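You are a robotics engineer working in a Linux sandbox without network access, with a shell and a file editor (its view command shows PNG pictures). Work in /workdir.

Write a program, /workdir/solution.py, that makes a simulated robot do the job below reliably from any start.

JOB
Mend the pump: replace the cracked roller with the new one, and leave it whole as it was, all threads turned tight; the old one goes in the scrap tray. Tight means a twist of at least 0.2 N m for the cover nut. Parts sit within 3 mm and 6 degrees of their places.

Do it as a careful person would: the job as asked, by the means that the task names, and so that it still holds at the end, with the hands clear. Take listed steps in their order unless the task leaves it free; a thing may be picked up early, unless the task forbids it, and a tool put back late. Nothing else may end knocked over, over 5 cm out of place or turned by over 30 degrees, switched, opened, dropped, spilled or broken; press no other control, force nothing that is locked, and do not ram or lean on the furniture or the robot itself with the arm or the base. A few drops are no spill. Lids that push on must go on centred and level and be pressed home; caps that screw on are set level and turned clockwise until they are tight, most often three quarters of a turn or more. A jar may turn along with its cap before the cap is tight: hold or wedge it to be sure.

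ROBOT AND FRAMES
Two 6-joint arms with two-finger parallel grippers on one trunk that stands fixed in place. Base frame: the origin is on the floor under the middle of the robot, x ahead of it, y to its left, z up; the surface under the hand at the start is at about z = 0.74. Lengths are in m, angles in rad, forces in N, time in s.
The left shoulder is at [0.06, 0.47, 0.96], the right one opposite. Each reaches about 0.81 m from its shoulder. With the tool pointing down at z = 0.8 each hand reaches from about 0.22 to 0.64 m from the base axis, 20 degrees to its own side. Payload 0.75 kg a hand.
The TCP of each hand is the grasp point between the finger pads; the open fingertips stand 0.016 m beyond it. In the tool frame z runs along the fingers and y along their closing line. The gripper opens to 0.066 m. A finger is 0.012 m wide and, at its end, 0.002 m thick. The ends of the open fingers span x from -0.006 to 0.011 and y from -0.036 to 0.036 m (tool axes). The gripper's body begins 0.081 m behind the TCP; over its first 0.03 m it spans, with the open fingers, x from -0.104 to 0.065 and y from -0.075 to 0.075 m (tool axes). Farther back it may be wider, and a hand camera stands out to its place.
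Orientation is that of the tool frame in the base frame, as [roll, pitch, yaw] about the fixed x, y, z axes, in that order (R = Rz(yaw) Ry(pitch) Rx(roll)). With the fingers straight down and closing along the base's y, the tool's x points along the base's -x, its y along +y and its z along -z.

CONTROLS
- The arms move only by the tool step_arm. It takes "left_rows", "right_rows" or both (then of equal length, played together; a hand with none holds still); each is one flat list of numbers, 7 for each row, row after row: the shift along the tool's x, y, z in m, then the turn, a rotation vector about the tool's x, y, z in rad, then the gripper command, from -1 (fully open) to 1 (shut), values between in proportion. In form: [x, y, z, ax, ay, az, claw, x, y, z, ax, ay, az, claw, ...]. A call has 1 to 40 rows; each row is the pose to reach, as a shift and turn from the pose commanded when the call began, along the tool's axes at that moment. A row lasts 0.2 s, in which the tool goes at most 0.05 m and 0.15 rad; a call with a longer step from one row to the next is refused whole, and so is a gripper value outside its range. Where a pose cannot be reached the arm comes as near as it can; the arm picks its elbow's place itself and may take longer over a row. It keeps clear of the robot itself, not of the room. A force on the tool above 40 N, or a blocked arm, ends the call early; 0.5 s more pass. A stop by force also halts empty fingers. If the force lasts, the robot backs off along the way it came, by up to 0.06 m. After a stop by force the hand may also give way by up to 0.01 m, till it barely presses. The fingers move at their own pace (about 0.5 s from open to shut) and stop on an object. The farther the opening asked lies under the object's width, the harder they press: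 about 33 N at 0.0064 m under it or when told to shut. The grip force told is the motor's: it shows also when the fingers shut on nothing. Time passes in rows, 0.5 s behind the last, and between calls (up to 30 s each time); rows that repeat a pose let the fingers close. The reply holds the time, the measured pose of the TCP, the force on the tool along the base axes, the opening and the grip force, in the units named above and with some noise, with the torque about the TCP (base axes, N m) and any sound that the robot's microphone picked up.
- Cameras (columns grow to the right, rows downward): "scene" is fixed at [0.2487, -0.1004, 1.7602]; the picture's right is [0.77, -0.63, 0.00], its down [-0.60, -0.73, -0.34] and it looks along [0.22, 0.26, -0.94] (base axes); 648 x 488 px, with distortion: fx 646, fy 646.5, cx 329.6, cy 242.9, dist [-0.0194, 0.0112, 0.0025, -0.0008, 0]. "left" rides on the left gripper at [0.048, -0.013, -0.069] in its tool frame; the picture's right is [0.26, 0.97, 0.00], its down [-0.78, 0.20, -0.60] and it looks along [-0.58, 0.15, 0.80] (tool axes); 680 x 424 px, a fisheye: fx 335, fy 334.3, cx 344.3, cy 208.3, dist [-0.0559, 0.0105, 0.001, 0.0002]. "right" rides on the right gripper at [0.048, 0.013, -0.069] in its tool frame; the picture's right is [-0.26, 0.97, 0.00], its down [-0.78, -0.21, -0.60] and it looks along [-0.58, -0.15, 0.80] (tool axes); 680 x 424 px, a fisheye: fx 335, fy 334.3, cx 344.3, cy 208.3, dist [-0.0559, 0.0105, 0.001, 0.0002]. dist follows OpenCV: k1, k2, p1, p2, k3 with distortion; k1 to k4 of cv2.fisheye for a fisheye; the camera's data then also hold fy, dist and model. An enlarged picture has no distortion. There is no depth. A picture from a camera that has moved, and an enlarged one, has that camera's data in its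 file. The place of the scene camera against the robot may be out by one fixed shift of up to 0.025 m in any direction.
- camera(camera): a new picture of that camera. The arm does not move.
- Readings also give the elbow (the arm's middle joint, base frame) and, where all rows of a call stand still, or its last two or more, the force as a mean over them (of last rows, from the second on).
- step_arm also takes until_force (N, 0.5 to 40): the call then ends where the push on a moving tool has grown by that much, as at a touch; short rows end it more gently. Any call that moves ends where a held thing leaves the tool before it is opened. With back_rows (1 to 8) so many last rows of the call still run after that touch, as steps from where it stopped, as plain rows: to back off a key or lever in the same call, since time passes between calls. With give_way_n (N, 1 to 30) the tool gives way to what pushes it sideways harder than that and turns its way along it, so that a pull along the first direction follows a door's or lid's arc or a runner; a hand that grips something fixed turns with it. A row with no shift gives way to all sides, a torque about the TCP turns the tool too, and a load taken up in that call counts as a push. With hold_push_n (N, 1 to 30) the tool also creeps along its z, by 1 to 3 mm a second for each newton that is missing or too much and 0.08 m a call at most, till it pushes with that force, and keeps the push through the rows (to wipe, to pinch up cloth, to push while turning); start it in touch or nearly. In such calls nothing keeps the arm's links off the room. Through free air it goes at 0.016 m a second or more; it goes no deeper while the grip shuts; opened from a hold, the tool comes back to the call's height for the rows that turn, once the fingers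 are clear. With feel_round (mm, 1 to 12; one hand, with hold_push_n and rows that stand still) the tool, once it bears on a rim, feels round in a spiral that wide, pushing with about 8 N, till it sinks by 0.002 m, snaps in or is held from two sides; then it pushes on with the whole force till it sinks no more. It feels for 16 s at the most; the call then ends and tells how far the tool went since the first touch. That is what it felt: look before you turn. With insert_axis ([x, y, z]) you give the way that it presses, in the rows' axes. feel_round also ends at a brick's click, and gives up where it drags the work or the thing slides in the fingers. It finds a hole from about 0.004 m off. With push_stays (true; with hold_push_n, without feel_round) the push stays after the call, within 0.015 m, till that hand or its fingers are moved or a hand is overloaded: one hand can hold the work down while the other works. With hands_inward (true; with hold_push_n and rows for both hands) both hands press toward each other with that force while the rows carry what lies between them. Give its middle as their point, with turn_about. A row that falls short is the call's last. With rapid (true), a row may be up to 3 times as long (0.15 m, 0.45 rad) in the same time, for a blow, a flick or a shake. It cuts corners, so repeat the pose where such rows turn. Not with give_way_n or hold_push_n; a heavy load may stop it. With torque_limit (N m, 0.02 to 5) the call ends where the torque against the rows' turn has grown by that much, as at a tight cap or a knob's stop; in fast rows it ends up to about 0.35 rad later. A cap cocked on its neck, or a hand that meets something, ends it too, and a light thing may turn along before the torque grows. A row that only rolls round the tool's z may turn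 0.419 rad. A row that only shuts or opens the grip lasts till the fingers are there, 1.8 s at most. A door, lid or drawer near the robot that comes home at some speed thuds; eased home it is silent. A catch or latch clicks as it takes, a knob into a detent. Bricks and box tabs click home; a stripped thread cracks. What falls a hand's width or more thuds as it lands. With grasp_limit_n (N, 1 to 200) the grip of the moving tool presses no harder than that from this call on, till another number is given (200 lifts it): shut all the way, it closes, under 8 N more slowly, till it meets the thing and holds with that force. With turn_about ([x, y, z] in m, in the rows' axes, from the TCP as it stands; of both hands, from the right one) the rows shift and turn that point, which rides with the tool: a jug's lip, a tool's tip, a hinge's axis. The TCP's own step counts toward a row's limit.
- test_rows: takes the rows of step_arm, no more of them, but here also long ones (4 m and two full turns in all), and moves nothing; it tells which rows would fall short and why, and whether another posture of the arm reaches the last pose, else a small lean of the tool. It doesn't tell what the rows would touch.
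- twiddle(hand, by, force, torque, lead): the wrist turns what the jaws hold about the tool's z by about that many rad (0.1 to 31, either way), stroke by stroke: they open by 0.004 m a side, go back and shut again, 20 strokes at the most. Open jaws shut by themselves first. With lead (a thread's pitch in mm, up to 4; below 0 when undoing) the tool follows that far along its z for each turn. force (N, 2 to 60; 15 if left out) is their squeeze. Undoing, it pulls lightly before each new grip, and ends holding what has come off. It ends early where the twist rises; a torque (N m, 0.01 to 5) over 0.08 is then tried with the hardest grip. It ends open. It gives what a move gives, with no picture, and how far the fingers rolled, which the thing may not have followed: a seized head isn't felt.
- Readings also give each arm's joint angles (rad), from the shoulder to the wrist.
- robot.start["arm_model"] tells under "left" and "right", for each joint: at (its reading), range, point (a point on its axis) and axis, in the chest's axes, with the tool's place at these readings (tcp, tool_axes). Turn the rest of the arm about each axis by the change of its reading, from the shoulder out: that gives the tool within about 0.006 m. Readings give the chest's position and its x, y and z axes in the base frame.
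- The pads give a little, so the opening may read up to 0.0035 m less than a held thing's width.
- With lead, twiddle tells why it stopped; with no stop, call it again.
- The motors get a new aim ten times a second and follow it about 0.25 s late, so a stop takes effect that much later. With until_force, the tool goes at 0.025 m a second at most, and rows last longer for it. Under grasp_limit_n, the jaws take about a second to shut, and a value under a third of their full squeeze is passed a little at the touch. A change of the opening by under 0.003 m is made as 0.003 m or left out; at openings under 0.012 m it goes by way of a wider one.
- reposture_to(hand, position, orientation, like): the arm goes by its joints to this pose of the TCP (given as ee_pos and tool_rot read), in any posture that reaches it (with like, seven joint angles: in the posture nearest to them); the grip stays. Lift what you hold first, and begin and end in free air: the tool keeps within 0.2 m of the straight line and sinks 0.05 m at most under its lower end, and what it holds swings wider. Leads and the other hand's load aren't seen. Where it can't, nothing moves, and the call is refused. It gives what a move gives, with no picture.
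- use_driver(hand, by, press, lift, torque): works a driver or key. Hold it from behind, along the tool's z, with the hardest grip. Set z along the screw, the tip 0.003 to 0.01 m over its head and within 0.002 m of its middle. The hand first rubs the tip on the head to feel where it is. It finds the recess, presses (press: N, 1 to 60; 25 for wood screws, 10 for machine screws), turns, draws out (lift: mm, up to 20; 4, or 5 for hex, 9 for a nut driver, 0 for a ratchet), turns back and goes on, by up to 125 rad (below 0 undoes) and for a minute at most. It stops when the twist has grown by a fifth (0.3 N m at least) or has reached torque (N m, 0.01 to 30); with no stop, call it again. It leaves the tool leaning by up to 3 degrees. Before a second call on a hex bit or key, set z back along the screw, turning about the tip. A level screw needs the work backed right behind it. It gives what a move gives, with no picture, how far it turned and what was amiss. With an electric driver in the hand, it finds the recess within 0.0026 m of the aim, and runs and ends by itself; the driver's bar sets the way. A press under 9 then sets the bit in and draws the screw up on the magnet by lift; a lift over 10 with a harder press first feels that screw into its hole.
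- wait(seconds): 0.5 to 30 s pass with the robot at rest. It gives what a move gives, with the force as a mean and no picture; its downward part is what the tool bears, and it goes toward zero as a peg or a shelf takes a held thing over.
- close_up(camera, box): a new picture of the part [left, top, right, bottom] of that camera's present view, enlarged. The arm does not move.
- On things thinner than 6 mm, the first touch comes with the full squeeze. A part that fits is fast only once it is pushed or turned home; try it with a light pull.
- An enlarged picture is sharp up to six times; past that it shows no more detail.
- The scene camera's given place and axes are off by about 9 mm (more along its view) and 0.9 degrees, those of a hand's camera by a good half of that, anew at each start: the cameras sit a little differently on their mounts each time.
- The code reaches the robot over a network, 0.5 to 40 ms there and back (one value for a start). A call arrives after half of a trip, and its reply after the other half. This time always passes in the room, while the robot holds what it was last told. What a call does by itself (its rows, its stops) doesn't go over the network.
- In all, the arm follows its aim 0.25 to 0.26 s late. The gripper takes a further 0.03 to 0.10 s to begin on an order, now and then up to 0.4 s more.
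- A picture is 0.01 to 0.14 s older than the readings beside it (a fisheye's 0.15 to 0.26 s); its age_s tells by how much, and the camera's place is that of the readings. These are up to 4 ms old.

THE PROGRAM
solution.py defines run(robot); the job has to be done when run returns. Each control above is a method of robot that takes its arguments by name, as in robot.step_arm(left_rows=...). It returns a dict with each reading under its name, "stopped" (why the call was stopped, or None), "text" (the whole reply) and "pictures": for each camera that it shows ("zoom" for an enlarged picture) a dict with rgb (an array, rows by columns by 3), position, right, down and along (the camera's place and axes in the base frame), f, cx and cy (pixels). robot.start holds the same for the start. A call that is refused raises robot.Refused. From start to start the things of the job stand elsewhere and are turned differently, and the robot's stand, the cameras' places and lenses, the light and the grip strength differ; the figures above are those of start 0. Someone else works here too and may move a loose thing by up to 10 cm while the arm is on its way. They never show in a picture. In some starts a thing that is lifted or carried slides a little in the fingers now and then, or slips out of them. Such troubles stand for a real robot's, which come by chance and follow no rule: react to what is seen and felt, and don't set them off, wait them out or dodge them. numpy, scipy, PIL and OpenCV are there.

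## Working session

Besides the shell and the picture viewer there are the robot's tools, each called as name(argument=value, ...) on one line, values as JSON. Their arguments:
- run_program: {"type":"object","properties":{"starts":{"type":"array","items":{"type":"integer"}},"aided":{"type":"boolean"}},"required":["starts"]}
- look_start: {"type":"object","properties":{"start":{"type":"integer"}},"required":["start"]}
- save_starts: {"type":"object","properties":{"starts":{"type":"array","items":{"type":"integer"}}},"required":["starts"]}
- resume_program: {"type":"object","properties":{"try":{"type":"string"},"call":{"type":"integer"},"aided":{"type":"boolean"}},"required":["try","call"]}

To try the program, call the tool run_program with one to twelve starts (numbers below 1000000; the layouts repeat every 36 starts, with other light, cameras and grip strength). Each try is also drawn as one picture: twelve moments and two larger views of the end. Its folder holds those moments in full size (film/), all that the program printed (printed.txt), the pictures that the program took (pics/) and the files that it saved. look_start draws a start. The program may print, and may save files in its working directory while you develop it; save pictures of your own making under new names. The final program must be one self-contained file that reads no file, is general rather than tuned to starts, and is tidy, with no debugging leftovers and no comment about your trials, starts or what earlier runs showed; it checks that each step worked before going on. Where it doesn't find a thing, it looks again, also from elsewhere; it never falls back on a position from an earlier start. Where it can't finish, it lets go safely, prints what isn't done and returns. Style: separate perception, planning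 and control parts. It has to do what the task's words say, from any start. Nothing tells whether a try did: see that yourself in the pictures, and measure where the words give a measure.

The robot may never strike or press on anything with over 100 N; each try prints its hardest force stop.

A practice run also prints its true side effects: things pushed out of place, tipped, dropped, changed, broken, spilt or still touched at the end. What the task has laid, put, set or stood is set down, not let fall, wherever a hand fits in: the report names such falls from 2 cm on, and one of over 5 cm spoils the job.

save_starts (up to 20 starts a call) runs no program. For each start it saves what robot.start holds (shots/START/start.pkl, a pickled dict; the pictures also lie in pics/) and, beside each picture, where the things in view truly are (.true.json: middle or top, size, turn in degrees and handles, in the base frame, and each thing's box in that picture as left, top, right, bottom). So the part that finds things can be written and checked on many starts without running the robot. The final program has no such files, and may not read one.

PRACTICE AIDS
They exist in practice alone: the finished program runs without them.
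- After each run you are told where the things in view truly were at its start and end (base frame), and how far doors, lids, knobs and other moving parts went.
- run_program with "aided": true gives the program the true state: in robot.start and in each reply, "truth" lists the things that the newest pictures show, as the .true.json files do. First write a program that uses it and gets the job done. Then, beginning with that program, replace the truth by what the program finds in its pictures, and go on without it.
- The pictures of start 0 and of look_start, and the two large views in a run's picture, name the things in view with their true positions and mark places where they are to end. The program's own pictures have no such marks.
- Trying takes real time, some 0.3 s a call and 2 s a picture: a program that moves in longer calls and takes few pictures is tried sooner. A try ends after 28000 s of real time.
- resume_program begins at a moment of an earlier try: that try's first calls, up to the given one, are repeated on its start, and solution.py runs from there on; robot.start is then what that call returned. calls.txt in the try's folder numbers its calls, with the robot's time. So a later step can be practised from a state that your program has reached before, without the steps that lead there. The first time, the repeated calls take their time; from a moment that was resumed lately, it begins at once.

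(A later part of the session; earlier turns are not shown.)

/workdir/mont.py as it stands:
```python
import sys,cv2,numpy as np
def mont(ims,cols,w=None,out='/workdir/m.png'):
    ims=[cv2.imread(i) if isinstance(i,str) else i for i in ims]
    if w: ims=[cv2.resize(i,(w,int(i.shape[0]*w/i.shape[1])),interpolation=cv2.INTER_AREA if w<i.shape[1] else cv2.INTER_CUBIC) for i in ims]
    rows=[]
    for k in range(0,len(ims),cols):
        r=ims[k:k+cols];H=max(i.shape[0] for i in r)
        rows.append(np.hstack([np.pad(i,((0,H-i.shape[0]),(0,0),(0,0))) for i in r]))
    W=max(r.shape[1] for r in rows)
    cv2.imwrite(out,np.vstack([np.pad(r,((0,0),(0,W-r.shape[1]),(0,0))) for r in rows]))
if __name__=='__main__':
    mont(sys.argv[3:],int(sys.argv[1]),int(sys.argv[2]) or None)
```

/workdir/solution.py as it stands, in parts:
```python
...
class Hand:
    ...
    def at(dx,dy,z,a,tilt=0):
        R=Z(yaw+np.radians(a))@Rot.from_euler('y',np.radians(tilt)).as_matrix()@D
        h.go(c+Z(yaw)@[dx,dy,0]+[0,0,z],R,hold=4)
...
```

View /workdir/m.png

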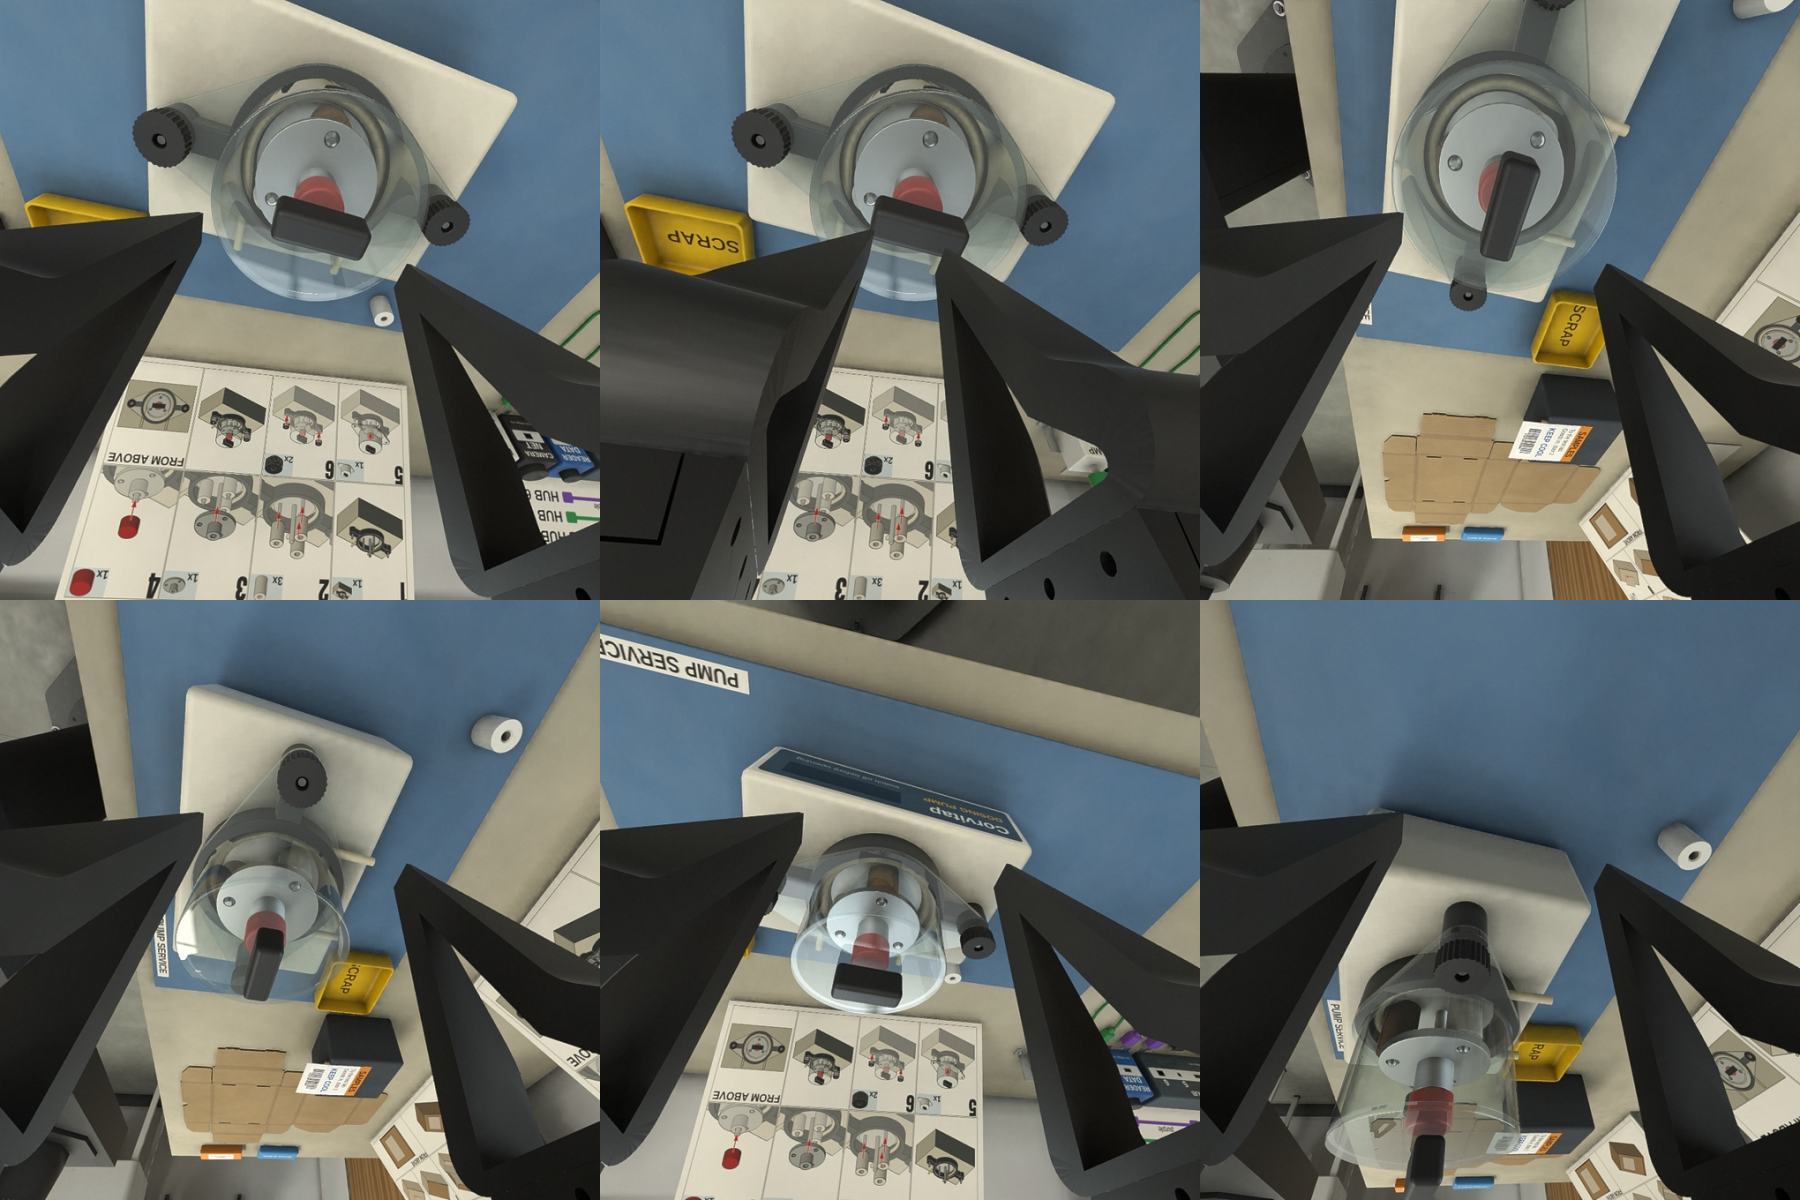

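```bash
mkdir -p /workdir/src; cd /workdir; cat > src/a_geometry.py <<'E'
"""Mend the dosing pump: swap the cracked roller for the new one and close the pump up again.

Parts of the program: geometry, shapes of the things, perception, planning, control, the job.
All poses are in the base frame as the working arm reads it. The hand camera tells where the
pump and the parts lie in that frame, afresh at every place, which cancels the arm's own errors.
"""
import math
from dataclasses import dataclass, field, replace

import cv2
import numpy as np
from scipy import ndimage
from scipy.spatial import ConvexHull
from scipy.spatial.transform import Rotation

# ============================================================================ geometry

MM = 0.001
DEG = math.pi / 180
UP = np.array([0.0, 0.0, 1.0])
FINGERS_DOWN = np.diag([-1.0, 1.0, -1.0])


def unit(v):
    v = np.asarray(v, float)
    return v / np.maximum(np.linalg.norm(v, axis=-1, keepdims=True), 1e-12)


def norm(v):
    return float(np.linalg.norm(v))


def wrap(angle, period=2 * math.pi):
    return (angle + period / 2) % period - period / 2


def rot(vector):
    return Rotation.from_rotvec(np.asarray(vector, float)).as_matrix()


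def rot_z(angle):
    return rot(UP * angle)


def rotvec(matrix):
    return Rotation.from_matrix(matrix).as_rotvec()


def swing(a, b):
    """The smallest rotation that takes direction a to direction b."""
    axis = np.cross(a, b)
    return rot(unit(axis) * math.atan2(norm(axis), float(np.dot(a, b))))


def angle_between(a, b):
    return math.atan2(norm(np.cross(a, b)), float(np.dot(a, b)))


class Pose:
    """A rigid transform: place p and axes R."""

    def __init__(self, p=(0, 0, 0), R=np.eye(3)):
        self.p, self.R = np.array(p, float), np.array(R, float)

    def __matmul__(self, other):
        return Pose(self.R @ other.p + self.p, self.R @ other.R)

    def __call__(self, points):
        return np.asarray(points, float) @ self.R.T + self.p

    def inverse(self):
        return Pose(-self.R.T @ self.p, self.R.T)

    def shifted(self, shift):
        return Pose(self.p + shift, self.R)

    def turned(self, vector, about):
        turn = rot(vector)
        return Pose(about + turn @ (self.p - about), turn @ self.R)

    @property
    def axis(self):
        return self.R[:, 2]

    @property
    def yaw(self):
        return math.atan2(self.R[1, 0], self.R[0, 0])
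E
cat > src/b_shapes.py <<'E'


# ============================================================================ shapes of the things

COLOURS = {
    "board": (65, 100, 135), "white": (200, 197, 182), "dark": (62, 62, 62), "black": (42, 42, 42),
    "red": (150, 55, 50), "steel": (140, 148, 152), "roller": (185, 185, 178), "brown": (100, 72, 48),
    "yellow": (170, 135, 15), "tube": (170, 160, 130), "hole": (50, 50, 50), "unknown": (0, 0, 0),
}
MATERIALS = list(COLOURS)
PALETTE = np.array([COLOURS[name] for name in MATERIALS], float)


@dataclass(frozen=True)
class Prism:
    """An upright prism with round corners (a cylinder where half is zero), in mm."""
    colour: str
    radius: float
    bottom: float
    top: float
    at: tuple = (0.0, 0.0)
    half: tuple = (0.0, 0.0)
    fillet: float = 0.0
    bore: float = 0.0
    weight: float = 1.0
    spacing: float = 2.0

    def moved(self, x, y, z):
        return replace(self, at=(self.at[0] + x, self.at[1] + y), bottom=self.bottom + z, top=self.top + z)

    def outline(self, radius):
        """Points round the cross-section, and their outward normals."""
        a, b = self.half
        count = max(5, int(self.radius * math.pi / 2 / self.spacing))
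        points, normals = [], []
        for k, corner in enumerate(np.array([(a, b), (-a, b), (-a, -b), (a, -b)])):
            angles = (k + (np.arange(count) + 0.5) / count) * math.pi / 2
            arc = np.column_stack([np.cos(angles), np.sin(angles)])
            points.append(corner + radius * arc)
            normals.append(arc)
            side = np.round([-math.sin(k * math.pi / 2), math.cos(k * math.pi / 2)])
            steps = np.arange(self.spacing / 2, 2 * (b if k % 2 else a), self.spacing)
            points.append(corner + radius * side + np.outer(steps, [-side[1], side[0]]))
            normals.append(np.tile(side, (len(steps), 1)))
        return np.vstack(points) + self.at, np.vstack(normals)

    def edges(self, eye):
        """The contour as seen from eye: points, outward normals and whether each rims the bore."""
        points, normals = [], []
        flat, out = self.outline(self.radius - self.fillet)
        for level, sign in ((self.top - self.fillet, 1), (self.bottom + self.fillet, -1)):
            across = np.sum((eye[:2] - flat) * out, axis=1)
            along = sign * (eye[2] - level)
            spread = np.arccos(np.clip(self.fillet / np.hypot(across, along), -1, 1))
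            for side in (1, -1):
                phi = wrap(np.arctan2(along, across) + side * spread)
                ok = (phi >= 0) & (phi <= math.pi / 2)
                n = np.column_stack([out[ok] * np.cos(phi[ok])[:, None], sign * np.sin(phi[ok])])
                points.append(np.column_stack([flat[ok], np.full(ok.sum(), level)]) + self.fillet * n)
                normals.append(n)
        levels = np.arange(self.bottom + self.fillet + 0.75, self.top - self.fillet - 0.5, self.spacing)
        for signs in np.array([(1, 1), (-1, 1), (-1, -1), (1, -1)]):
            centre = signs * self.half + self.at
            to_eye = eye[:2] - centre
            if norm(to_eye) > self.radius:
                for side in (1, -1):
                    phi = math.atan2(to_eye[1], to_eye[0]) + side * math.acos(self.radius / norm(to_eye))
                    n = np.array([math.cos(phi), math.sin(phi), 0.0])
                    if np.all(n[:2] * signs >= 0):
                        points.append(np.append(centre, 0) + self.radius * n + np.outer(levels, UP))
                        normals.append(np.tile(n, (len(levels), 1)))
        outer = sum(map(len, points))
        if self.bore and not self.bottom <= eye[2] <= self.top:
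            flat, out = self.outline(self.bore)
            rim = np.column_stack([flat, np.full(len(flat), self.top if eye[2] > self.top else self.bottom)])
            out = np.column_stack([out, np.zeros(len(out))])
            n = unit(np.cross(np.cross(UP, out), eye - rim))
            points.append(rim)
            normals.append(-n * np.sign(np.sum(n * out, axis=1))[:, None])
        points = np.vstack(points)
        return points, np.vstack(normals), np.arange(len(points)) >= outer

    def hit(self, eye, rays):
        """How far along each ray it is first met (inf if never)."""
        start = eye - (*self.at, (self.top + self.bottom) / 2)
        size = np.array([self.half[0] + self.radius, self.half[1] + self.radius, (self.top - self.bottom) / 2])
        size = size - 0.15 * self.fillet
        safe = np.where(np.abs(rays) < 1e-9, 1e-9, rays)
        first, second = (-size - start) / safe, (size - start) / safe
        enter, leave = np.minimum(first, second).max(axis=1), np.maximum(first, second).min(axis=1)
        if self.half == (0.0, 0.0):
            a = np.sum(safe[:, :2] ** 2, axis=1)
            middle = -(safe[:, :2] @ start[:2]) / a
            gap = start[:2] @ start[:2] / a - middle ** 2
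            width = np.sqrt(np.maximum(self.radius ** 2 / a - gap, 0))
            enter, leave = np.maximum(enter, middle - width), np.minimum(leave, middle + width)
            width = np.sqrt(np.maximum(self.bore ** 2 / a - gap, 0))
            enter = np.where(np.abs(enter - middle) < width, middle + width, enter)
        return np.where((enter < leave) & (enter > 0), enter, np.inf)


class Hull:
    """A convex solid, in mm, that only hides things."""
    colour, weight = "unknown", 0.0

    def __init__(self, corners):
        self.planes = np.unique(ConvexHull(corners).equations.round(6), axis=0)

    def hit(self, eye, rays):
        slope = rays @ self.planes[:, :3].T
        slope = np.where(np.abs(slope) < 1e-9, 1e-9, slope)
        t = -(self.planes[:, :3] @ eye + self.planes[:, 3]) / slope
        enter = np.where(slope < 0, t, -np.inf).max(axis=1)
        leave = np.where(slope > 0, t, np.inf).min(axis=1)
        return np.where((enter < leave) & (leave > 0), np.maximum(enter, 0), np.inf)


@dataclass(frozen=True)
class Ridge:
    """A straight contour, in mm, with the solid on the side away from outward."""
    start: tuple
    end: tuple
    outward: tuple
    colour: str = "black"
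    weight: float = 1.0

    def edges(self, eye):
        start, end = np.array(self.start, float), np.array(self.end, float)
        points = np.linspace(start, end, max(6, int(norm(end - start) / 0.7)))[1:-1]
        n = unit(np.cross(end - start, eye - points))
        return points, n * np.sign(n @ self.outward)[:, None], np.zeros(len(points), bool)

    def hit(self, eye, rays):
        return np.full(len(rays), np.inf)


@dataclass
class Body:
    """Solids that move together; the pose is in m."""
    solids: list
    pose: Pose = field(default_factory=Pose)
E
cat > src/c_fit.py <<'E'


# ============================================================================ perception: pictures and contours

class View:
    """One picture with its lens and the pose of its camera (x right, y down, z ahead)."""

    def __init__(self, picture, pose=None):
        self.rgb = np.asarray(picture["rgb"], np.float32)
        self.smooth = cv2.GaussianBlur(self.rgb, (0, 0), 0.8)
        self.pose = pose or camera_pose(picture)
        self.focal = np.array([picture["f"], picture.get("fy", picture["f"])], float)
        self.centre = np.array([picture["cx"], picture["cy"]], float) - PIXEL_MIDDLE
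        self.model, self.dist = picture.get("model"), np.asarray(picture.get("dist", np.zeros(5)), float)
        self.size = np.array(self.rgb.shape[1::-1])

    def project(self, points):
        """Pixels of points; far outside the picture for those that the lens cannot see."""
        local = (np.asarray(points, float) - self.pose.p) @ self.pose.R
        xy = local[..., :2] / np.maximum(local[..., 2:], 1e-6)
        r = np.maximum(np.linalg.norm(xy, axis=-1, keepdims=True), 1e-9)
        if self.model == "fisheye":
            theta = np.arctan(r)
            xy = xy / r * theta * np.polyval([*self.dist[3::-1], 1], theta ** 2)
            xy = np.where(theta > FISHEYE_RIM, 1e3, xy)
        elif self.model:
            k1, k2, p1, p2 = self.dist[:4]
            x, y = xy[..., :1], xy[..., 1:]
            skew = np.concatenate([2 * p1 * x * y + p2 * (r ** 2 + 2 * x ** 2),
                                   2 * p2 * x * y + p1 * (r ** 2 + 2 * y ** 2)], axis=-1)
            xy = np.where(r > 1.2, 1e3, xy * (1 + k1 * r ** 2 + k2 * r ** 4) + skew)
        return xy * self.focal + self.centre

    def inside(self, pixels, margin=2):
        return np.all((pixels >= margin) & (pixels <= self.size - 1 - margin), axis=-1)

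    def colours(self, pixels):
        """Colours at a 2-D array of pixels."""
        grid = np.clip(pixels, -10, 5000).astype(np.float32)
        return cv2.remap(self.smooth, grid[..., 0], grid[..., 1], cv2.INTER_LINEAR, borderMode=cv2.BORDER_REPLICATE)


PIXEL_MIDDLE = 0.5
FISHEYE_RIM = 58 * DEG


def camera_pose(picture):
    axes = np.column_stack([picture["right"], picture["down"], picture["along"]])
    return Pose(picture["position"], rot(rotvec(axes)))


def cast(bodies, eye, rays, skip=None):
    """Distance to the first solid along each ray, and its material.

    skip is (body, numbers): for each ray, the one solid of that body that it passes through.
    """
    depth, material = np.full(len(rays), np.inf), np.zeros(len(rays), int)
    for body in bodies:
        start, local = body.pose.inverse()(eye) / MM, rays @ body.pose.R
        for number, solid in enumerate(body.solids):
            t = solid.hit(start, local) * MM
            nearer = t < depth
            if skip is not None and body is skip[0]:
                nearer &= skip[1] != number
            depth[nearer], material[nearer] = t[nearer], MATERIALS.index(solid.colour)
    return depth, material


@dataclass
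class Contour:
    """Visible contour points of a body (in its frame) and the step in colour expected across each."""
    points: np.ndarray
    normals: np.ndarray
    step: np.ndarray
    weight: np.ndarray
    solid: np.ndarray

    def __getitem__(self, chosen):
        return Contour(*(values[chosen] for values in vars(self).values()))

    def __len__(self):
        return len(self.points)


def visible_contour(body, others, view):
    eye = view.pose.p
    local_eye = body.pose.inverse()(eye) / MM
    pieces = [(k, s, *s.edges(local_eye)) for k, s in enumerate(body.solids) if s.weight]
    points, normals, in_bore = (np.concatenate([piece[i] for piece in pieces]) for i in (2, 3, 4))
    number, own, weight = np.vstack([np.tile([k, MATERIALS.index(s.colour), s.weight], (len(p), 1))
                                     for k, s, p, _, _ in pieces]).T
    number, own, points = number.astype(int), own.astype(int), points * MM
    probes = body.pose(points + 0.4 * MM * normals) - eye
    depth, behind = cast([body, *others], eye, unit(probes), (body, np.where(in_bore, -1, number)))
    behind = np.where(in_bore & (behind == own) & (PALETTE[own].sum(axis=1) > 400), MATERIALS.index("hole"), behind)
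    step = PALETTE[own] - PALETTE[behind]
    strength = np.linalg.norm(step, axis=1)
    on_board = (behind == 0) & (PALETTE[own].sum(axis=1) > 250)
    step[on_board] -= 0.7 * step[on_board].mean(axis=1, keepdims=True)
    keep = (depth > np.linalg.norm(probes, axis=1) - 1.5 * MM) & (strength > 55)
    keep &= (behind != MATERIALS.index("unknown")) & view.inside(view.project(body.pose(points)), 4)
    return Contour(points, normals, unit(step), weight, number)[keep]


def image_frame(contour, pose, view):
    """Pixels of the contour points and their outward normals in the picture."""
    points = pose(contour.points)
    along = np.cross(contour.normals @ pose.R.T, unit(points - view.pose.p))
    pixels = view.project(points)
    tangent = unit(view.project(points + 1e-5 * along) - pixels)
    normal = np.column_stack([tangent[:, 1], -tangent[:, 0]])
    outward = view.project(pose(contour.points + 1e-5 * contour.normals)) - pixels
    return pixels, normal * np.sign(np.sum(normal * outward, axis=1))[:, None]


def edge_responses(contour, pixels, normals, view, reach):
    """For each point, how well the picture steps as expected, from reach pixels inside to reach outside."""
    offsets = np.arange(-reach - 1, reach + 1.01, 0.5)
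    spots = pixels[:, None] + offsets[:, None] * normals[:, None]
    tangents = (normals[:, ::-1] * (1, -1))[:, None]
    colours = sum(view.colours(spots + side * tangents) for side in (-1.2, 0, 1.2)) / 3
    profile = np.einsum("nkc,nc->nk", colours, contour.step)
    slope = (profile[:, :-2] - profile[:, 2:]) * view.inside(spots[:, 1:-1], 1)
    return offsets[1:-1], slope / (colours.mean(axis=(1, 2))[:, None] + 25)


def find_edges(contour, pixels, normals, view, reach):
    """Offsets in pixels to the best edge near each point, and how far each can be trusted (0 to 1)."""
    offsets, response = edge_responses(contour, pixels, normals, view, reach)
    middle = response[:, 1:-1]
    peaks = (middle >= response[:, :-2]) & (middle > response[:, 2:]) & (middle > 0)
    score = np.where(peaks, np.sqrt(np.maximum(middle, 0)) * np.exp(-0.5 * (offsets[1:-1] / reach) ** 2), 0)
    rows, best = np.arange(len(pixels)), score.argmax(axis=1) + 1
    before, peak, after = (response[rows, best + i] for i in (-1, 0, 1))
    fine = 0.25 * (before - after) / np.minimum(before - 2 * peak + after, -1e-9)
    trust = np.clip((peak - 0.012) / 0.05, 0, 1) * (score.max(axis=1) > 0)
    return offsets[best] + np.clip(fine, -0.25, 0.25), trust


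@dataclass
class Fit:
    """A fitted pose, the share of the contour that was found, and the uncertainty (shift, turn)."""
    pose: Pose
    share: float
    count: int
    covariance: np.ndarray
    found: dict


def nudged(pose, change, pivot):
    return pose.turned(change[3:], pivot).shifted(change[:3])


def fit_body(body, others, views, slack, turn_slack, pivot=None, reaches=(12, 8, 5, 3, 2, 2), axes=np.eye(3)):
    """Move a body till its contour lies on the edges in the views.

    slack (m) and turn_slack (rad) tell how far it may be from its given pose, along and about the
    given axes, at the pivot. reaches are the search ranges of the rounds, in thousandths of a rad * 3.
    """
    pivot = body.pose.p if pivot is None else np.asarray(pivot, float)
    frame = np.kron(np.eye(2), axes)
    stiffness = frame @ np.diag(np.concatenate([np.ones(3) * slack, np.ones(3) * turn_slack]) ** -2.0) @ frame.T
    change, result = np.zeros(6), Fit(body.pose, 0.0, 0, np.linalg.inv(stiffness), {})
    for reach in reaches:
        moved = Body(body.solids, nudged(body.pose, change, pivot))
        rows = []
        for view in views:
            contour = visible_contour(moved, others, view)
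            if len(contour) < 5:
                continue
            scale = max(1.0, view.focal[0] / 335) ** (1.0 if reach > 3 else 0.5)
            pixels, normals = image_frame(contour, moved.pose, view)
            offsets, trust = find_edges(contour, pixels, normals, view, math.ceil(reach * scale))
            slopes = [np.sum((view.project(nudged(body.pose, change + d, pivot)(contour.points)) - pixels) * normals, 1)
                      for d in np.eye(6) * 1e-5]
            slopes = np.column_stack(slopes) / 1e-5
            trust = trust * (np.abs(slopes).max(axis=1) < 1e6)
            rows.append(np.column_stack([slopes / scale, offsets / scale, trust, contour.weight, contour.solid]))
        if not rows:
            return result
        rows = np.vstack(rows)
        slopes, (offsets, trust, weight, solid) = rows[:, :6], rows[:, 6:].T
        step, noise = np.zeros(6), EDGE_NOISE * max(1.0, reach / 4)
        for width in np.geomspace(reach, max(0.5, reach / 6), 8):
            w = trust * weight / (1 + ((offsets - slopes @ step) / width) ** 2) ** 2 / noise ** 2
            information = slopes.T @ (slopes * w[:, None]) + stiffness
            step = np.linalg.solve(information, slopes.T @ (w * offsets) - stiffness @ change)
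        change = change + step
        good = (np.abs(offsets - slopes @ step) < 1.0) & (trust > 0.1)
        found = {int(k): (int(good[solid == k].sum()), int((solid == k).sum())) for k in np.unique(solid)}
        result = Fit(nudged(body.pose, change, pivot), float(good.mean()), int(good.sum()),
                     np.linalg.inv(information), found)
    return result


EDGE_NOISE = 1.0
E
cat > dev/viz.py <<'E'
import sys;sys.path.insert(0,'/workdir')
from mont import mont
def overlay(view,bodies,others=(),scale=1,crop=None,gamma=1.0,reach=3):
    im=np.ascontiguousarray((255*(view.rgb/255)**gamma).astype(np.uint8)[:,:,::-1])
    x0,y0=0,0
    if crop is not None: x0,y0=crop[:2]; im=im[crop[1]:crop[3],crop[0]:crop[2]]
    im=cv2.resize(im,None,fx=scale,fy=scale,interpolation=cv2.INTER_CUBIC)
    for b in bodies:
        c=visible_contour(b,[o for o in list(bodies)+list(others) if o is not b],view)
        if len(c)==0: continue
        px,n=image_frame(c,b.pose,view)
        off,tr=find_edges(c,px,n,view,reach)
        for p,o,t in zip(px,off,tr):
            col=(0,255,0) if abs(o)<1 and t>.1 else (0,0,255)
            cv2.circle(im,tuple(int(v*16) for v in (p-(x0,y0)+.5)*scale-.5),14,col,-1,cv2.LINE_AA,4)
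    return im
E
cat > dev/lib.py <<'E'
import glob,pickle,sys
for _f in sorted(glob.glob('/workdir/src/*.py'))+['/workdir/dev/viz.py']:
    exec(compile(open(_f).read(),_f,'exec'))
np.set_printoptions(precision=2,suppress=True,linewidth=200)
def toolpose(r,name='left'): return Pose(r[name+'_ee_pos'],Rotation.from_euler('xyz',r[name+'_tool_rot']).as_matrix())
E
cat > dev/t1.py <<'E'
exec(open('/workdir/dev/lib.py').read())
def pump(d):
    S=[Prism('white',d['fr'],0,d['bz'],half=(105-d['fr'],70-d['fr']),fillet=d['fr'],spacing=3),
       Prism('dark',d['rr'],d['bz'],d['rz'],bore=d['ri'])]
    for s in (1,-1):
        S+=[Prism('dark',0.01,d['bz'],d['az'],at=(s*65,0),half=(15,d['aw'])),
            Prism('dark',d['pr'],d['bz'],d['rz'],at=(s*d['px'],0)),
            Prism('black',d['nr'],100,116,at=(s*d['px'],0))]
    S+=[Prism('steel',33,112,d['pz']),Prism('steel',d['hr'],d['pz'],133),Prism('red',12,133,149,fillet=1.5),
        Prism('black',d['hf'],d['h0'],174,half=(d['ha']-d['hf'],d['hb']-d['hf']),fillet=d['hf'])]
    return S
d=dict(fr=5,bz=70,rr=53,rz=95,ri=43,az=88,aw=9,pr=12,px=82,nr=12.6,pz=117,hr=10,hf=2.5,h0=158,ha=20,hb=7)
def fingers(w):
    S=[]
    for s in (1,-1):
        S.append(Hull([(x,s*(w/2+y),z) for x,y,z in [(-9,-2,19),(9,-2,19),(-9,5,19),(9,5,19),(-18,-2,-60),(18,-2,-60),(-18,36,-25),(20,36,-25),(-18,46,-60),(20,46,-60)]]))
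    return S
if __name__=='__main__':
    L=pickle.load(open('/workdir/runs/006_start0/log.pkl','rb'))
    t=[t for t in L[0][1]['truth'] if t['name']=='pump drive'][0]
    P=[l for l in L if l[0]=='pic'];ims=[]
    pose=Pose(t['centre'][:2]+[.75],rot_z(t['yaw']*DEG))
    for i in [0,1,13,15]:
        v=View(P[i][3]);F=Body(fingers(P[i][2]['left_gripper_width']*1000),toolpose(P[i][2]))
        f=fit_body(Body(pump(d),pose),[F],[v],.02,.1,pivot=v.pose.p,reaches=(30,20,12,8,5,3,2,2))
        print(f.share,f.count,(f.pose.p-pose.p)*1000,rotvec(f.pose.R@pose.R.T)/DEG)
        pose=f.pose
        ims.append(overlay(v,[Body(pump(d),f.pose)],[F]))
    mont(ims,2)
E
python3 dev/t1.py
```

```text
0.6947368421052632 528 [-12.59   9.55   1.99] [ 0.18  2.26 -2.16]
0.5170807453416149 333 [ 5.14  0.62 -2.14] [ 0.96 -0.07  0.71]
0.6272577996715928 382 [ 1.26 -1.01 -6.74] [-0.65  0.06  0.42]
0.5220949263502455 319 [ 1.67 -8.64  6.73] [-1.72 -0.19  0.69]
```

View /workdir/m.png

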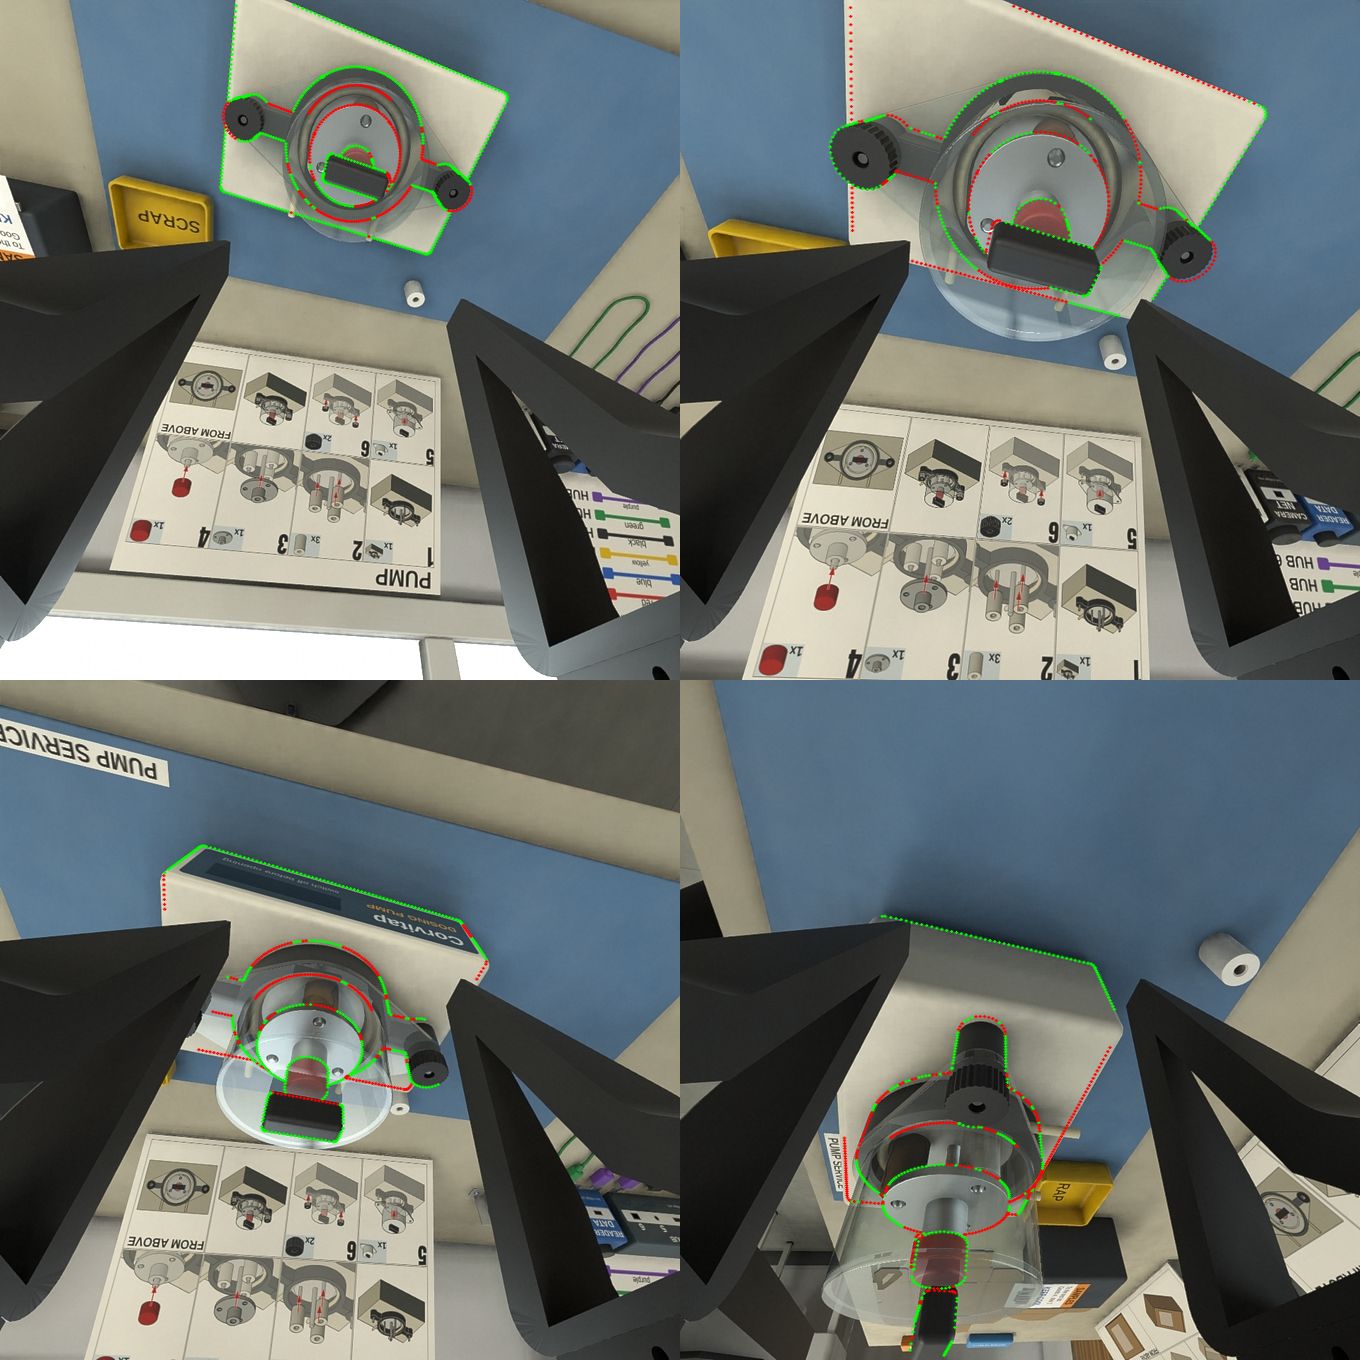

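```bash
cd /workdir; cat > dev/ba.py <<'E'
def support(s,n,bore):
    nxy=np.hypot(n[:,0],n[:,1])
    h=n[:,:2]@np.array(s.at)+np.abs(n[:,:2])@np.array(s.half)+(s.radius-s.fillet)*nxy+np.where(n[:,2]>0,s.top-s.fillet,s.bottom+s.fillet)*n[:,2]+s.fillet
    hb=n[:,:2]@np.array(s.at)-s.bore*nxy+s.top*n[:,2]
    return np.where(bore,hb,h)
def ba(model,d,free,obs,reaches=(8,6,4,3,2,2,2),prior=3.0,verbose=True):
    """obs: list of dict(views,pose,others[,tag]); model(d,tag)"""
    d=dict(d);d0=dict(d)
    for reach in reaches:
        K=len(free);H=np.eye(K)/prior**2;g=np.array([(d0[k]-d[k])/prior**2 for k in free]);sh=[];rs=[]
        for o in obs:
            S=model(d,o.get('tag'))
            f=fit_body(Body(S,o['pose']),o['others'],o['views'],o.get('slack',.01),o.get('tslack',.05),reaches=(reach,max(2,reach//2)))
            o['pose']=f.pose;o['fit']=f;b=Body(S,f.pose);sh.append(f.share)
            JJ=[];rr=[];ww=[]
            for v in o['views']:
                c=visible_contour(b,o['others'],v)
                if len(c)<5: continue
                sc=max(1,v.focal[0]/335)**.5
                px,n=image_frame(c,b.pose,v);off,tr=find_edges(c,px,n,v,math.ceil(reach*sc))
                Jp=np.column_stack([np.sum((v.project(nudged(b.pose,e,b.pose.p)(c.points))-px)*n,1) for e in np.eye(6)*1e-5])/1e-5
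                ppm=np.sum((v.project(b.pose(c.points+1e-5*c.normals))-px)*n,1)/1e-5*MM
                Jd=np.zeros((len(c),K))
                for j,k in enumerate(free):
                    S2=model({**d,k:d[k]+.01},o.get('tag'))
                    for i,(s,s2) in enumerate(zip(S,S2)):
                        m=c.solid==i
                        if m.any() and isinstance(s,Prism) and s!=s2:
                            bore=(np.abs(np.linalg.norm(c.points[m,:2]/MM-s.at,axis=1)-s.bore)<.01)&(s.bore>0)
                            Jd[m,j]=(support(s2,c.normals[m],bore)-support(s,c.normals[m],bore))/.01*ppm[m]
                JJ.append(np.hstack([Jp,Jd])/sc);rr.append(off/sc);ww.append(tr*c.weight/(1+(off/sc/max(.6,reach/3))**2)**2)
            if not JJ: continue
            J=np.vstack(JJ);r=np.concatenate(rr);w=np.concatenate(ww);rs.append(np.sqrt((w*r*r).sum()/max(w.sum(),1e-6)))
            A=J.T@(J*w[:,None]);A[:6,:6]+=np.diag(np.r_[np.ones(3)/o.get('slack',.01)**2,np.ones(3)/o.get('tslack',.05)**2]);bb=J.T@(w*r)
            X=np.linalg.solve(A[:6,:6],A[:6,6:])
            H+=A[6:,6:]-A[6:,:6]@X;g+=bb[6:]-X.T@bb[:6]
        st=np.linalg.solve(H,g)
        for k,x in zip(free,st): d[k]+=1.2*x
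    if verbose: print('share %.2f rms %.2f'%(np.mean(sh),np.mean(rs)),' '.join('%s=%.2f(%.2f)'%(k,d[k],s) for k,s in zip(free,np.sqrt(np.diag(np.linalg.inv(H))))))
    return d
E
cat >> dev/lib.py <<'E'
exec(open('/workdir/dev/ba.py').read())
E
cat > dev/t2.py <<'E'
exec(open('/workdir/dev/t1.py').read().split("if __name__")[0])
def pump(d,tag=None):
    S=[Prism('white',d['fr'],0,d['bz'],half=(d['ba']-d['fr'],d['bb']-d['fr']),fillet=d['fr'],spacing=3),
       Prism('dark',d['rr'],d['bz'],d['rz'],bore=d['ri'])]
    for s in (1,-1):
        S+=[Prism('dark',0.01,d['bz'],d['az'],at=(s*65,0),half=(15,d['aw'])),
            Prism('dark',d['pr'],d['bz'],d['rz'],at=(s*d['px'],0)),
            Prism('black',d['nr'],d['n0'],d['n1'],at=(s*d['px'],0))]
    S+=[Prism('steel',d['plr'],112,d['pz']),Prism('steel',d['hr'],d['pz'],133),Prism('red',d['cr'],d['c0'],d['c1'],fillet=1.5),
        Prism('black',d['hf'],d['h0'],d['h1'],half=(d['ha']-d['hf'],d['hb']-d['hf']),fillet=d['hf'])]
    return S
d.update(bz=75,rr=52,ba=105,bb=70,n0=100,n1=116,plr=33,cr=12,c0=133,c1=149,h1=174)
obs=[]
for run in ['006_start0','006_start4','006_start22']:
    L=pickle.load(open(f'/workdir/runs/{run}/log.pkl','rb'))
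    t=[t for t in L[0][1]['truth'] if t['name']=='pump drive'][0]
    pose=Pose(t['centre'][:2]+[.75],rot_z(t['yaw']*DEG))
    for p in [l for l in L if l[0]=='pic']:
        v=View(p[3]);F=Body(fingers(p[2]['left_gripper_width']*1000),toolpose(p[2]))
        f=fit_body(Body(pump(d),pose),[F],[v],.02,.1,pivot=v.pose.p,reaches=(30,20,12,8,5,3,2,2))
        if f.share>.5: pose=f.pose;obs.append(dict(views=[v],pose=f.pose,others=[F],run=run,r=p[2],true=Pose(t['centre'][:2]+[.75],rot_z(t['yaw']*DEG))))
        print('%.2f'%f.share,end=' ')
free=[k for k in d if k not in('ba',)]
d=ba(pump,d,free,obs)
d=ba(pump,d,free,obs,reaches=(3,2,2,2,2))
pickle.dump((d,[{k:(o[k].p,o[k].R) if isinstance(o[k],Pose) else o[k] for k in ('pose','run','r','true')}|{'cam':(o['views'][0].pose.p,o['views'][0].pose.R)} for o in obs]),open('/workdir/dev/ba1.pkl','wb'))
mont([overlay(obs[i]['views'][0],[Body(pump(d),obs[i]['pose'])],obs[i]['others'],crop=(80,0,600,440)) for i in [1,5,13,15,18,-2]],3)
E
time python3 dev/t2.py
```

```text
0.61 0.60 0.58 0.58 0.60 0.66 0.59 0.66 0.58 0.51 0.69 0.64 0.65 0.64 0.61 0.53 0.59 0.64 0.62 0.60 0.59 0.59 0.31 0.63 0.65 0.63 0.56 0.69 0.69 0.59 0.61 0.61 0.53 0.24 0.62 0.56 0.55 0.55 0.57 0.61 0.58 0.62 0.60 0.53 0.69 0.61 0.62 0.66 0.65 0.57 0.56 share 0.83 rms 0.20 fr=6.25(0.09) bz=73.21(0.12) rr=52.90(0.02) rz=92.93(0.12) ri=42.18(0.04) az=92.20(0.17) aw=7.87(0.03) pr=11.88(0.02) px=81.92(0.03) nr=12.72(0.02) pz=114.43(0.16) hr=9.59(0.63) hf=3.14(0.07) h0=154.43(0.14) ha=19.86(0.03) hb=6.93(0.02) bb=70.07(0.01) n0=102.83(0.22) n1=113.44(0.13) plr=33.21(0.03) cr=11.90(0.02) c0=131.11(0.14) c1=147.54(0.17) h1=172.46(0.14)
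share 0.85 rms 0.20 fr=6.24(0.09) bz=72.84(0.13) rr=52.90(0.02) rz=92.56(0.13) ri=41.69(0.02) az=91.85(0.18) aw=7.86(0.03) pr=11.88(0.02) px=81.92(0.03) nr=12.72(0.02) pz=114.02(0.17) hr=9.56(0.62) hf=3.14(0.07) h0=154.03(0.15) ha=19.86(0.03) hb=6.93(0.02) bb=70.06(0.01) n0=102.48(0.22) n1=113.07(0.14) plr=33.22(0.03) cr=11.90(0.02) c0=130.71(0.15) c1=147.14(0.18) h1=172.07(0.15)
real	0m29.879s
user	0m29.003s
sys	0m0.829s
```

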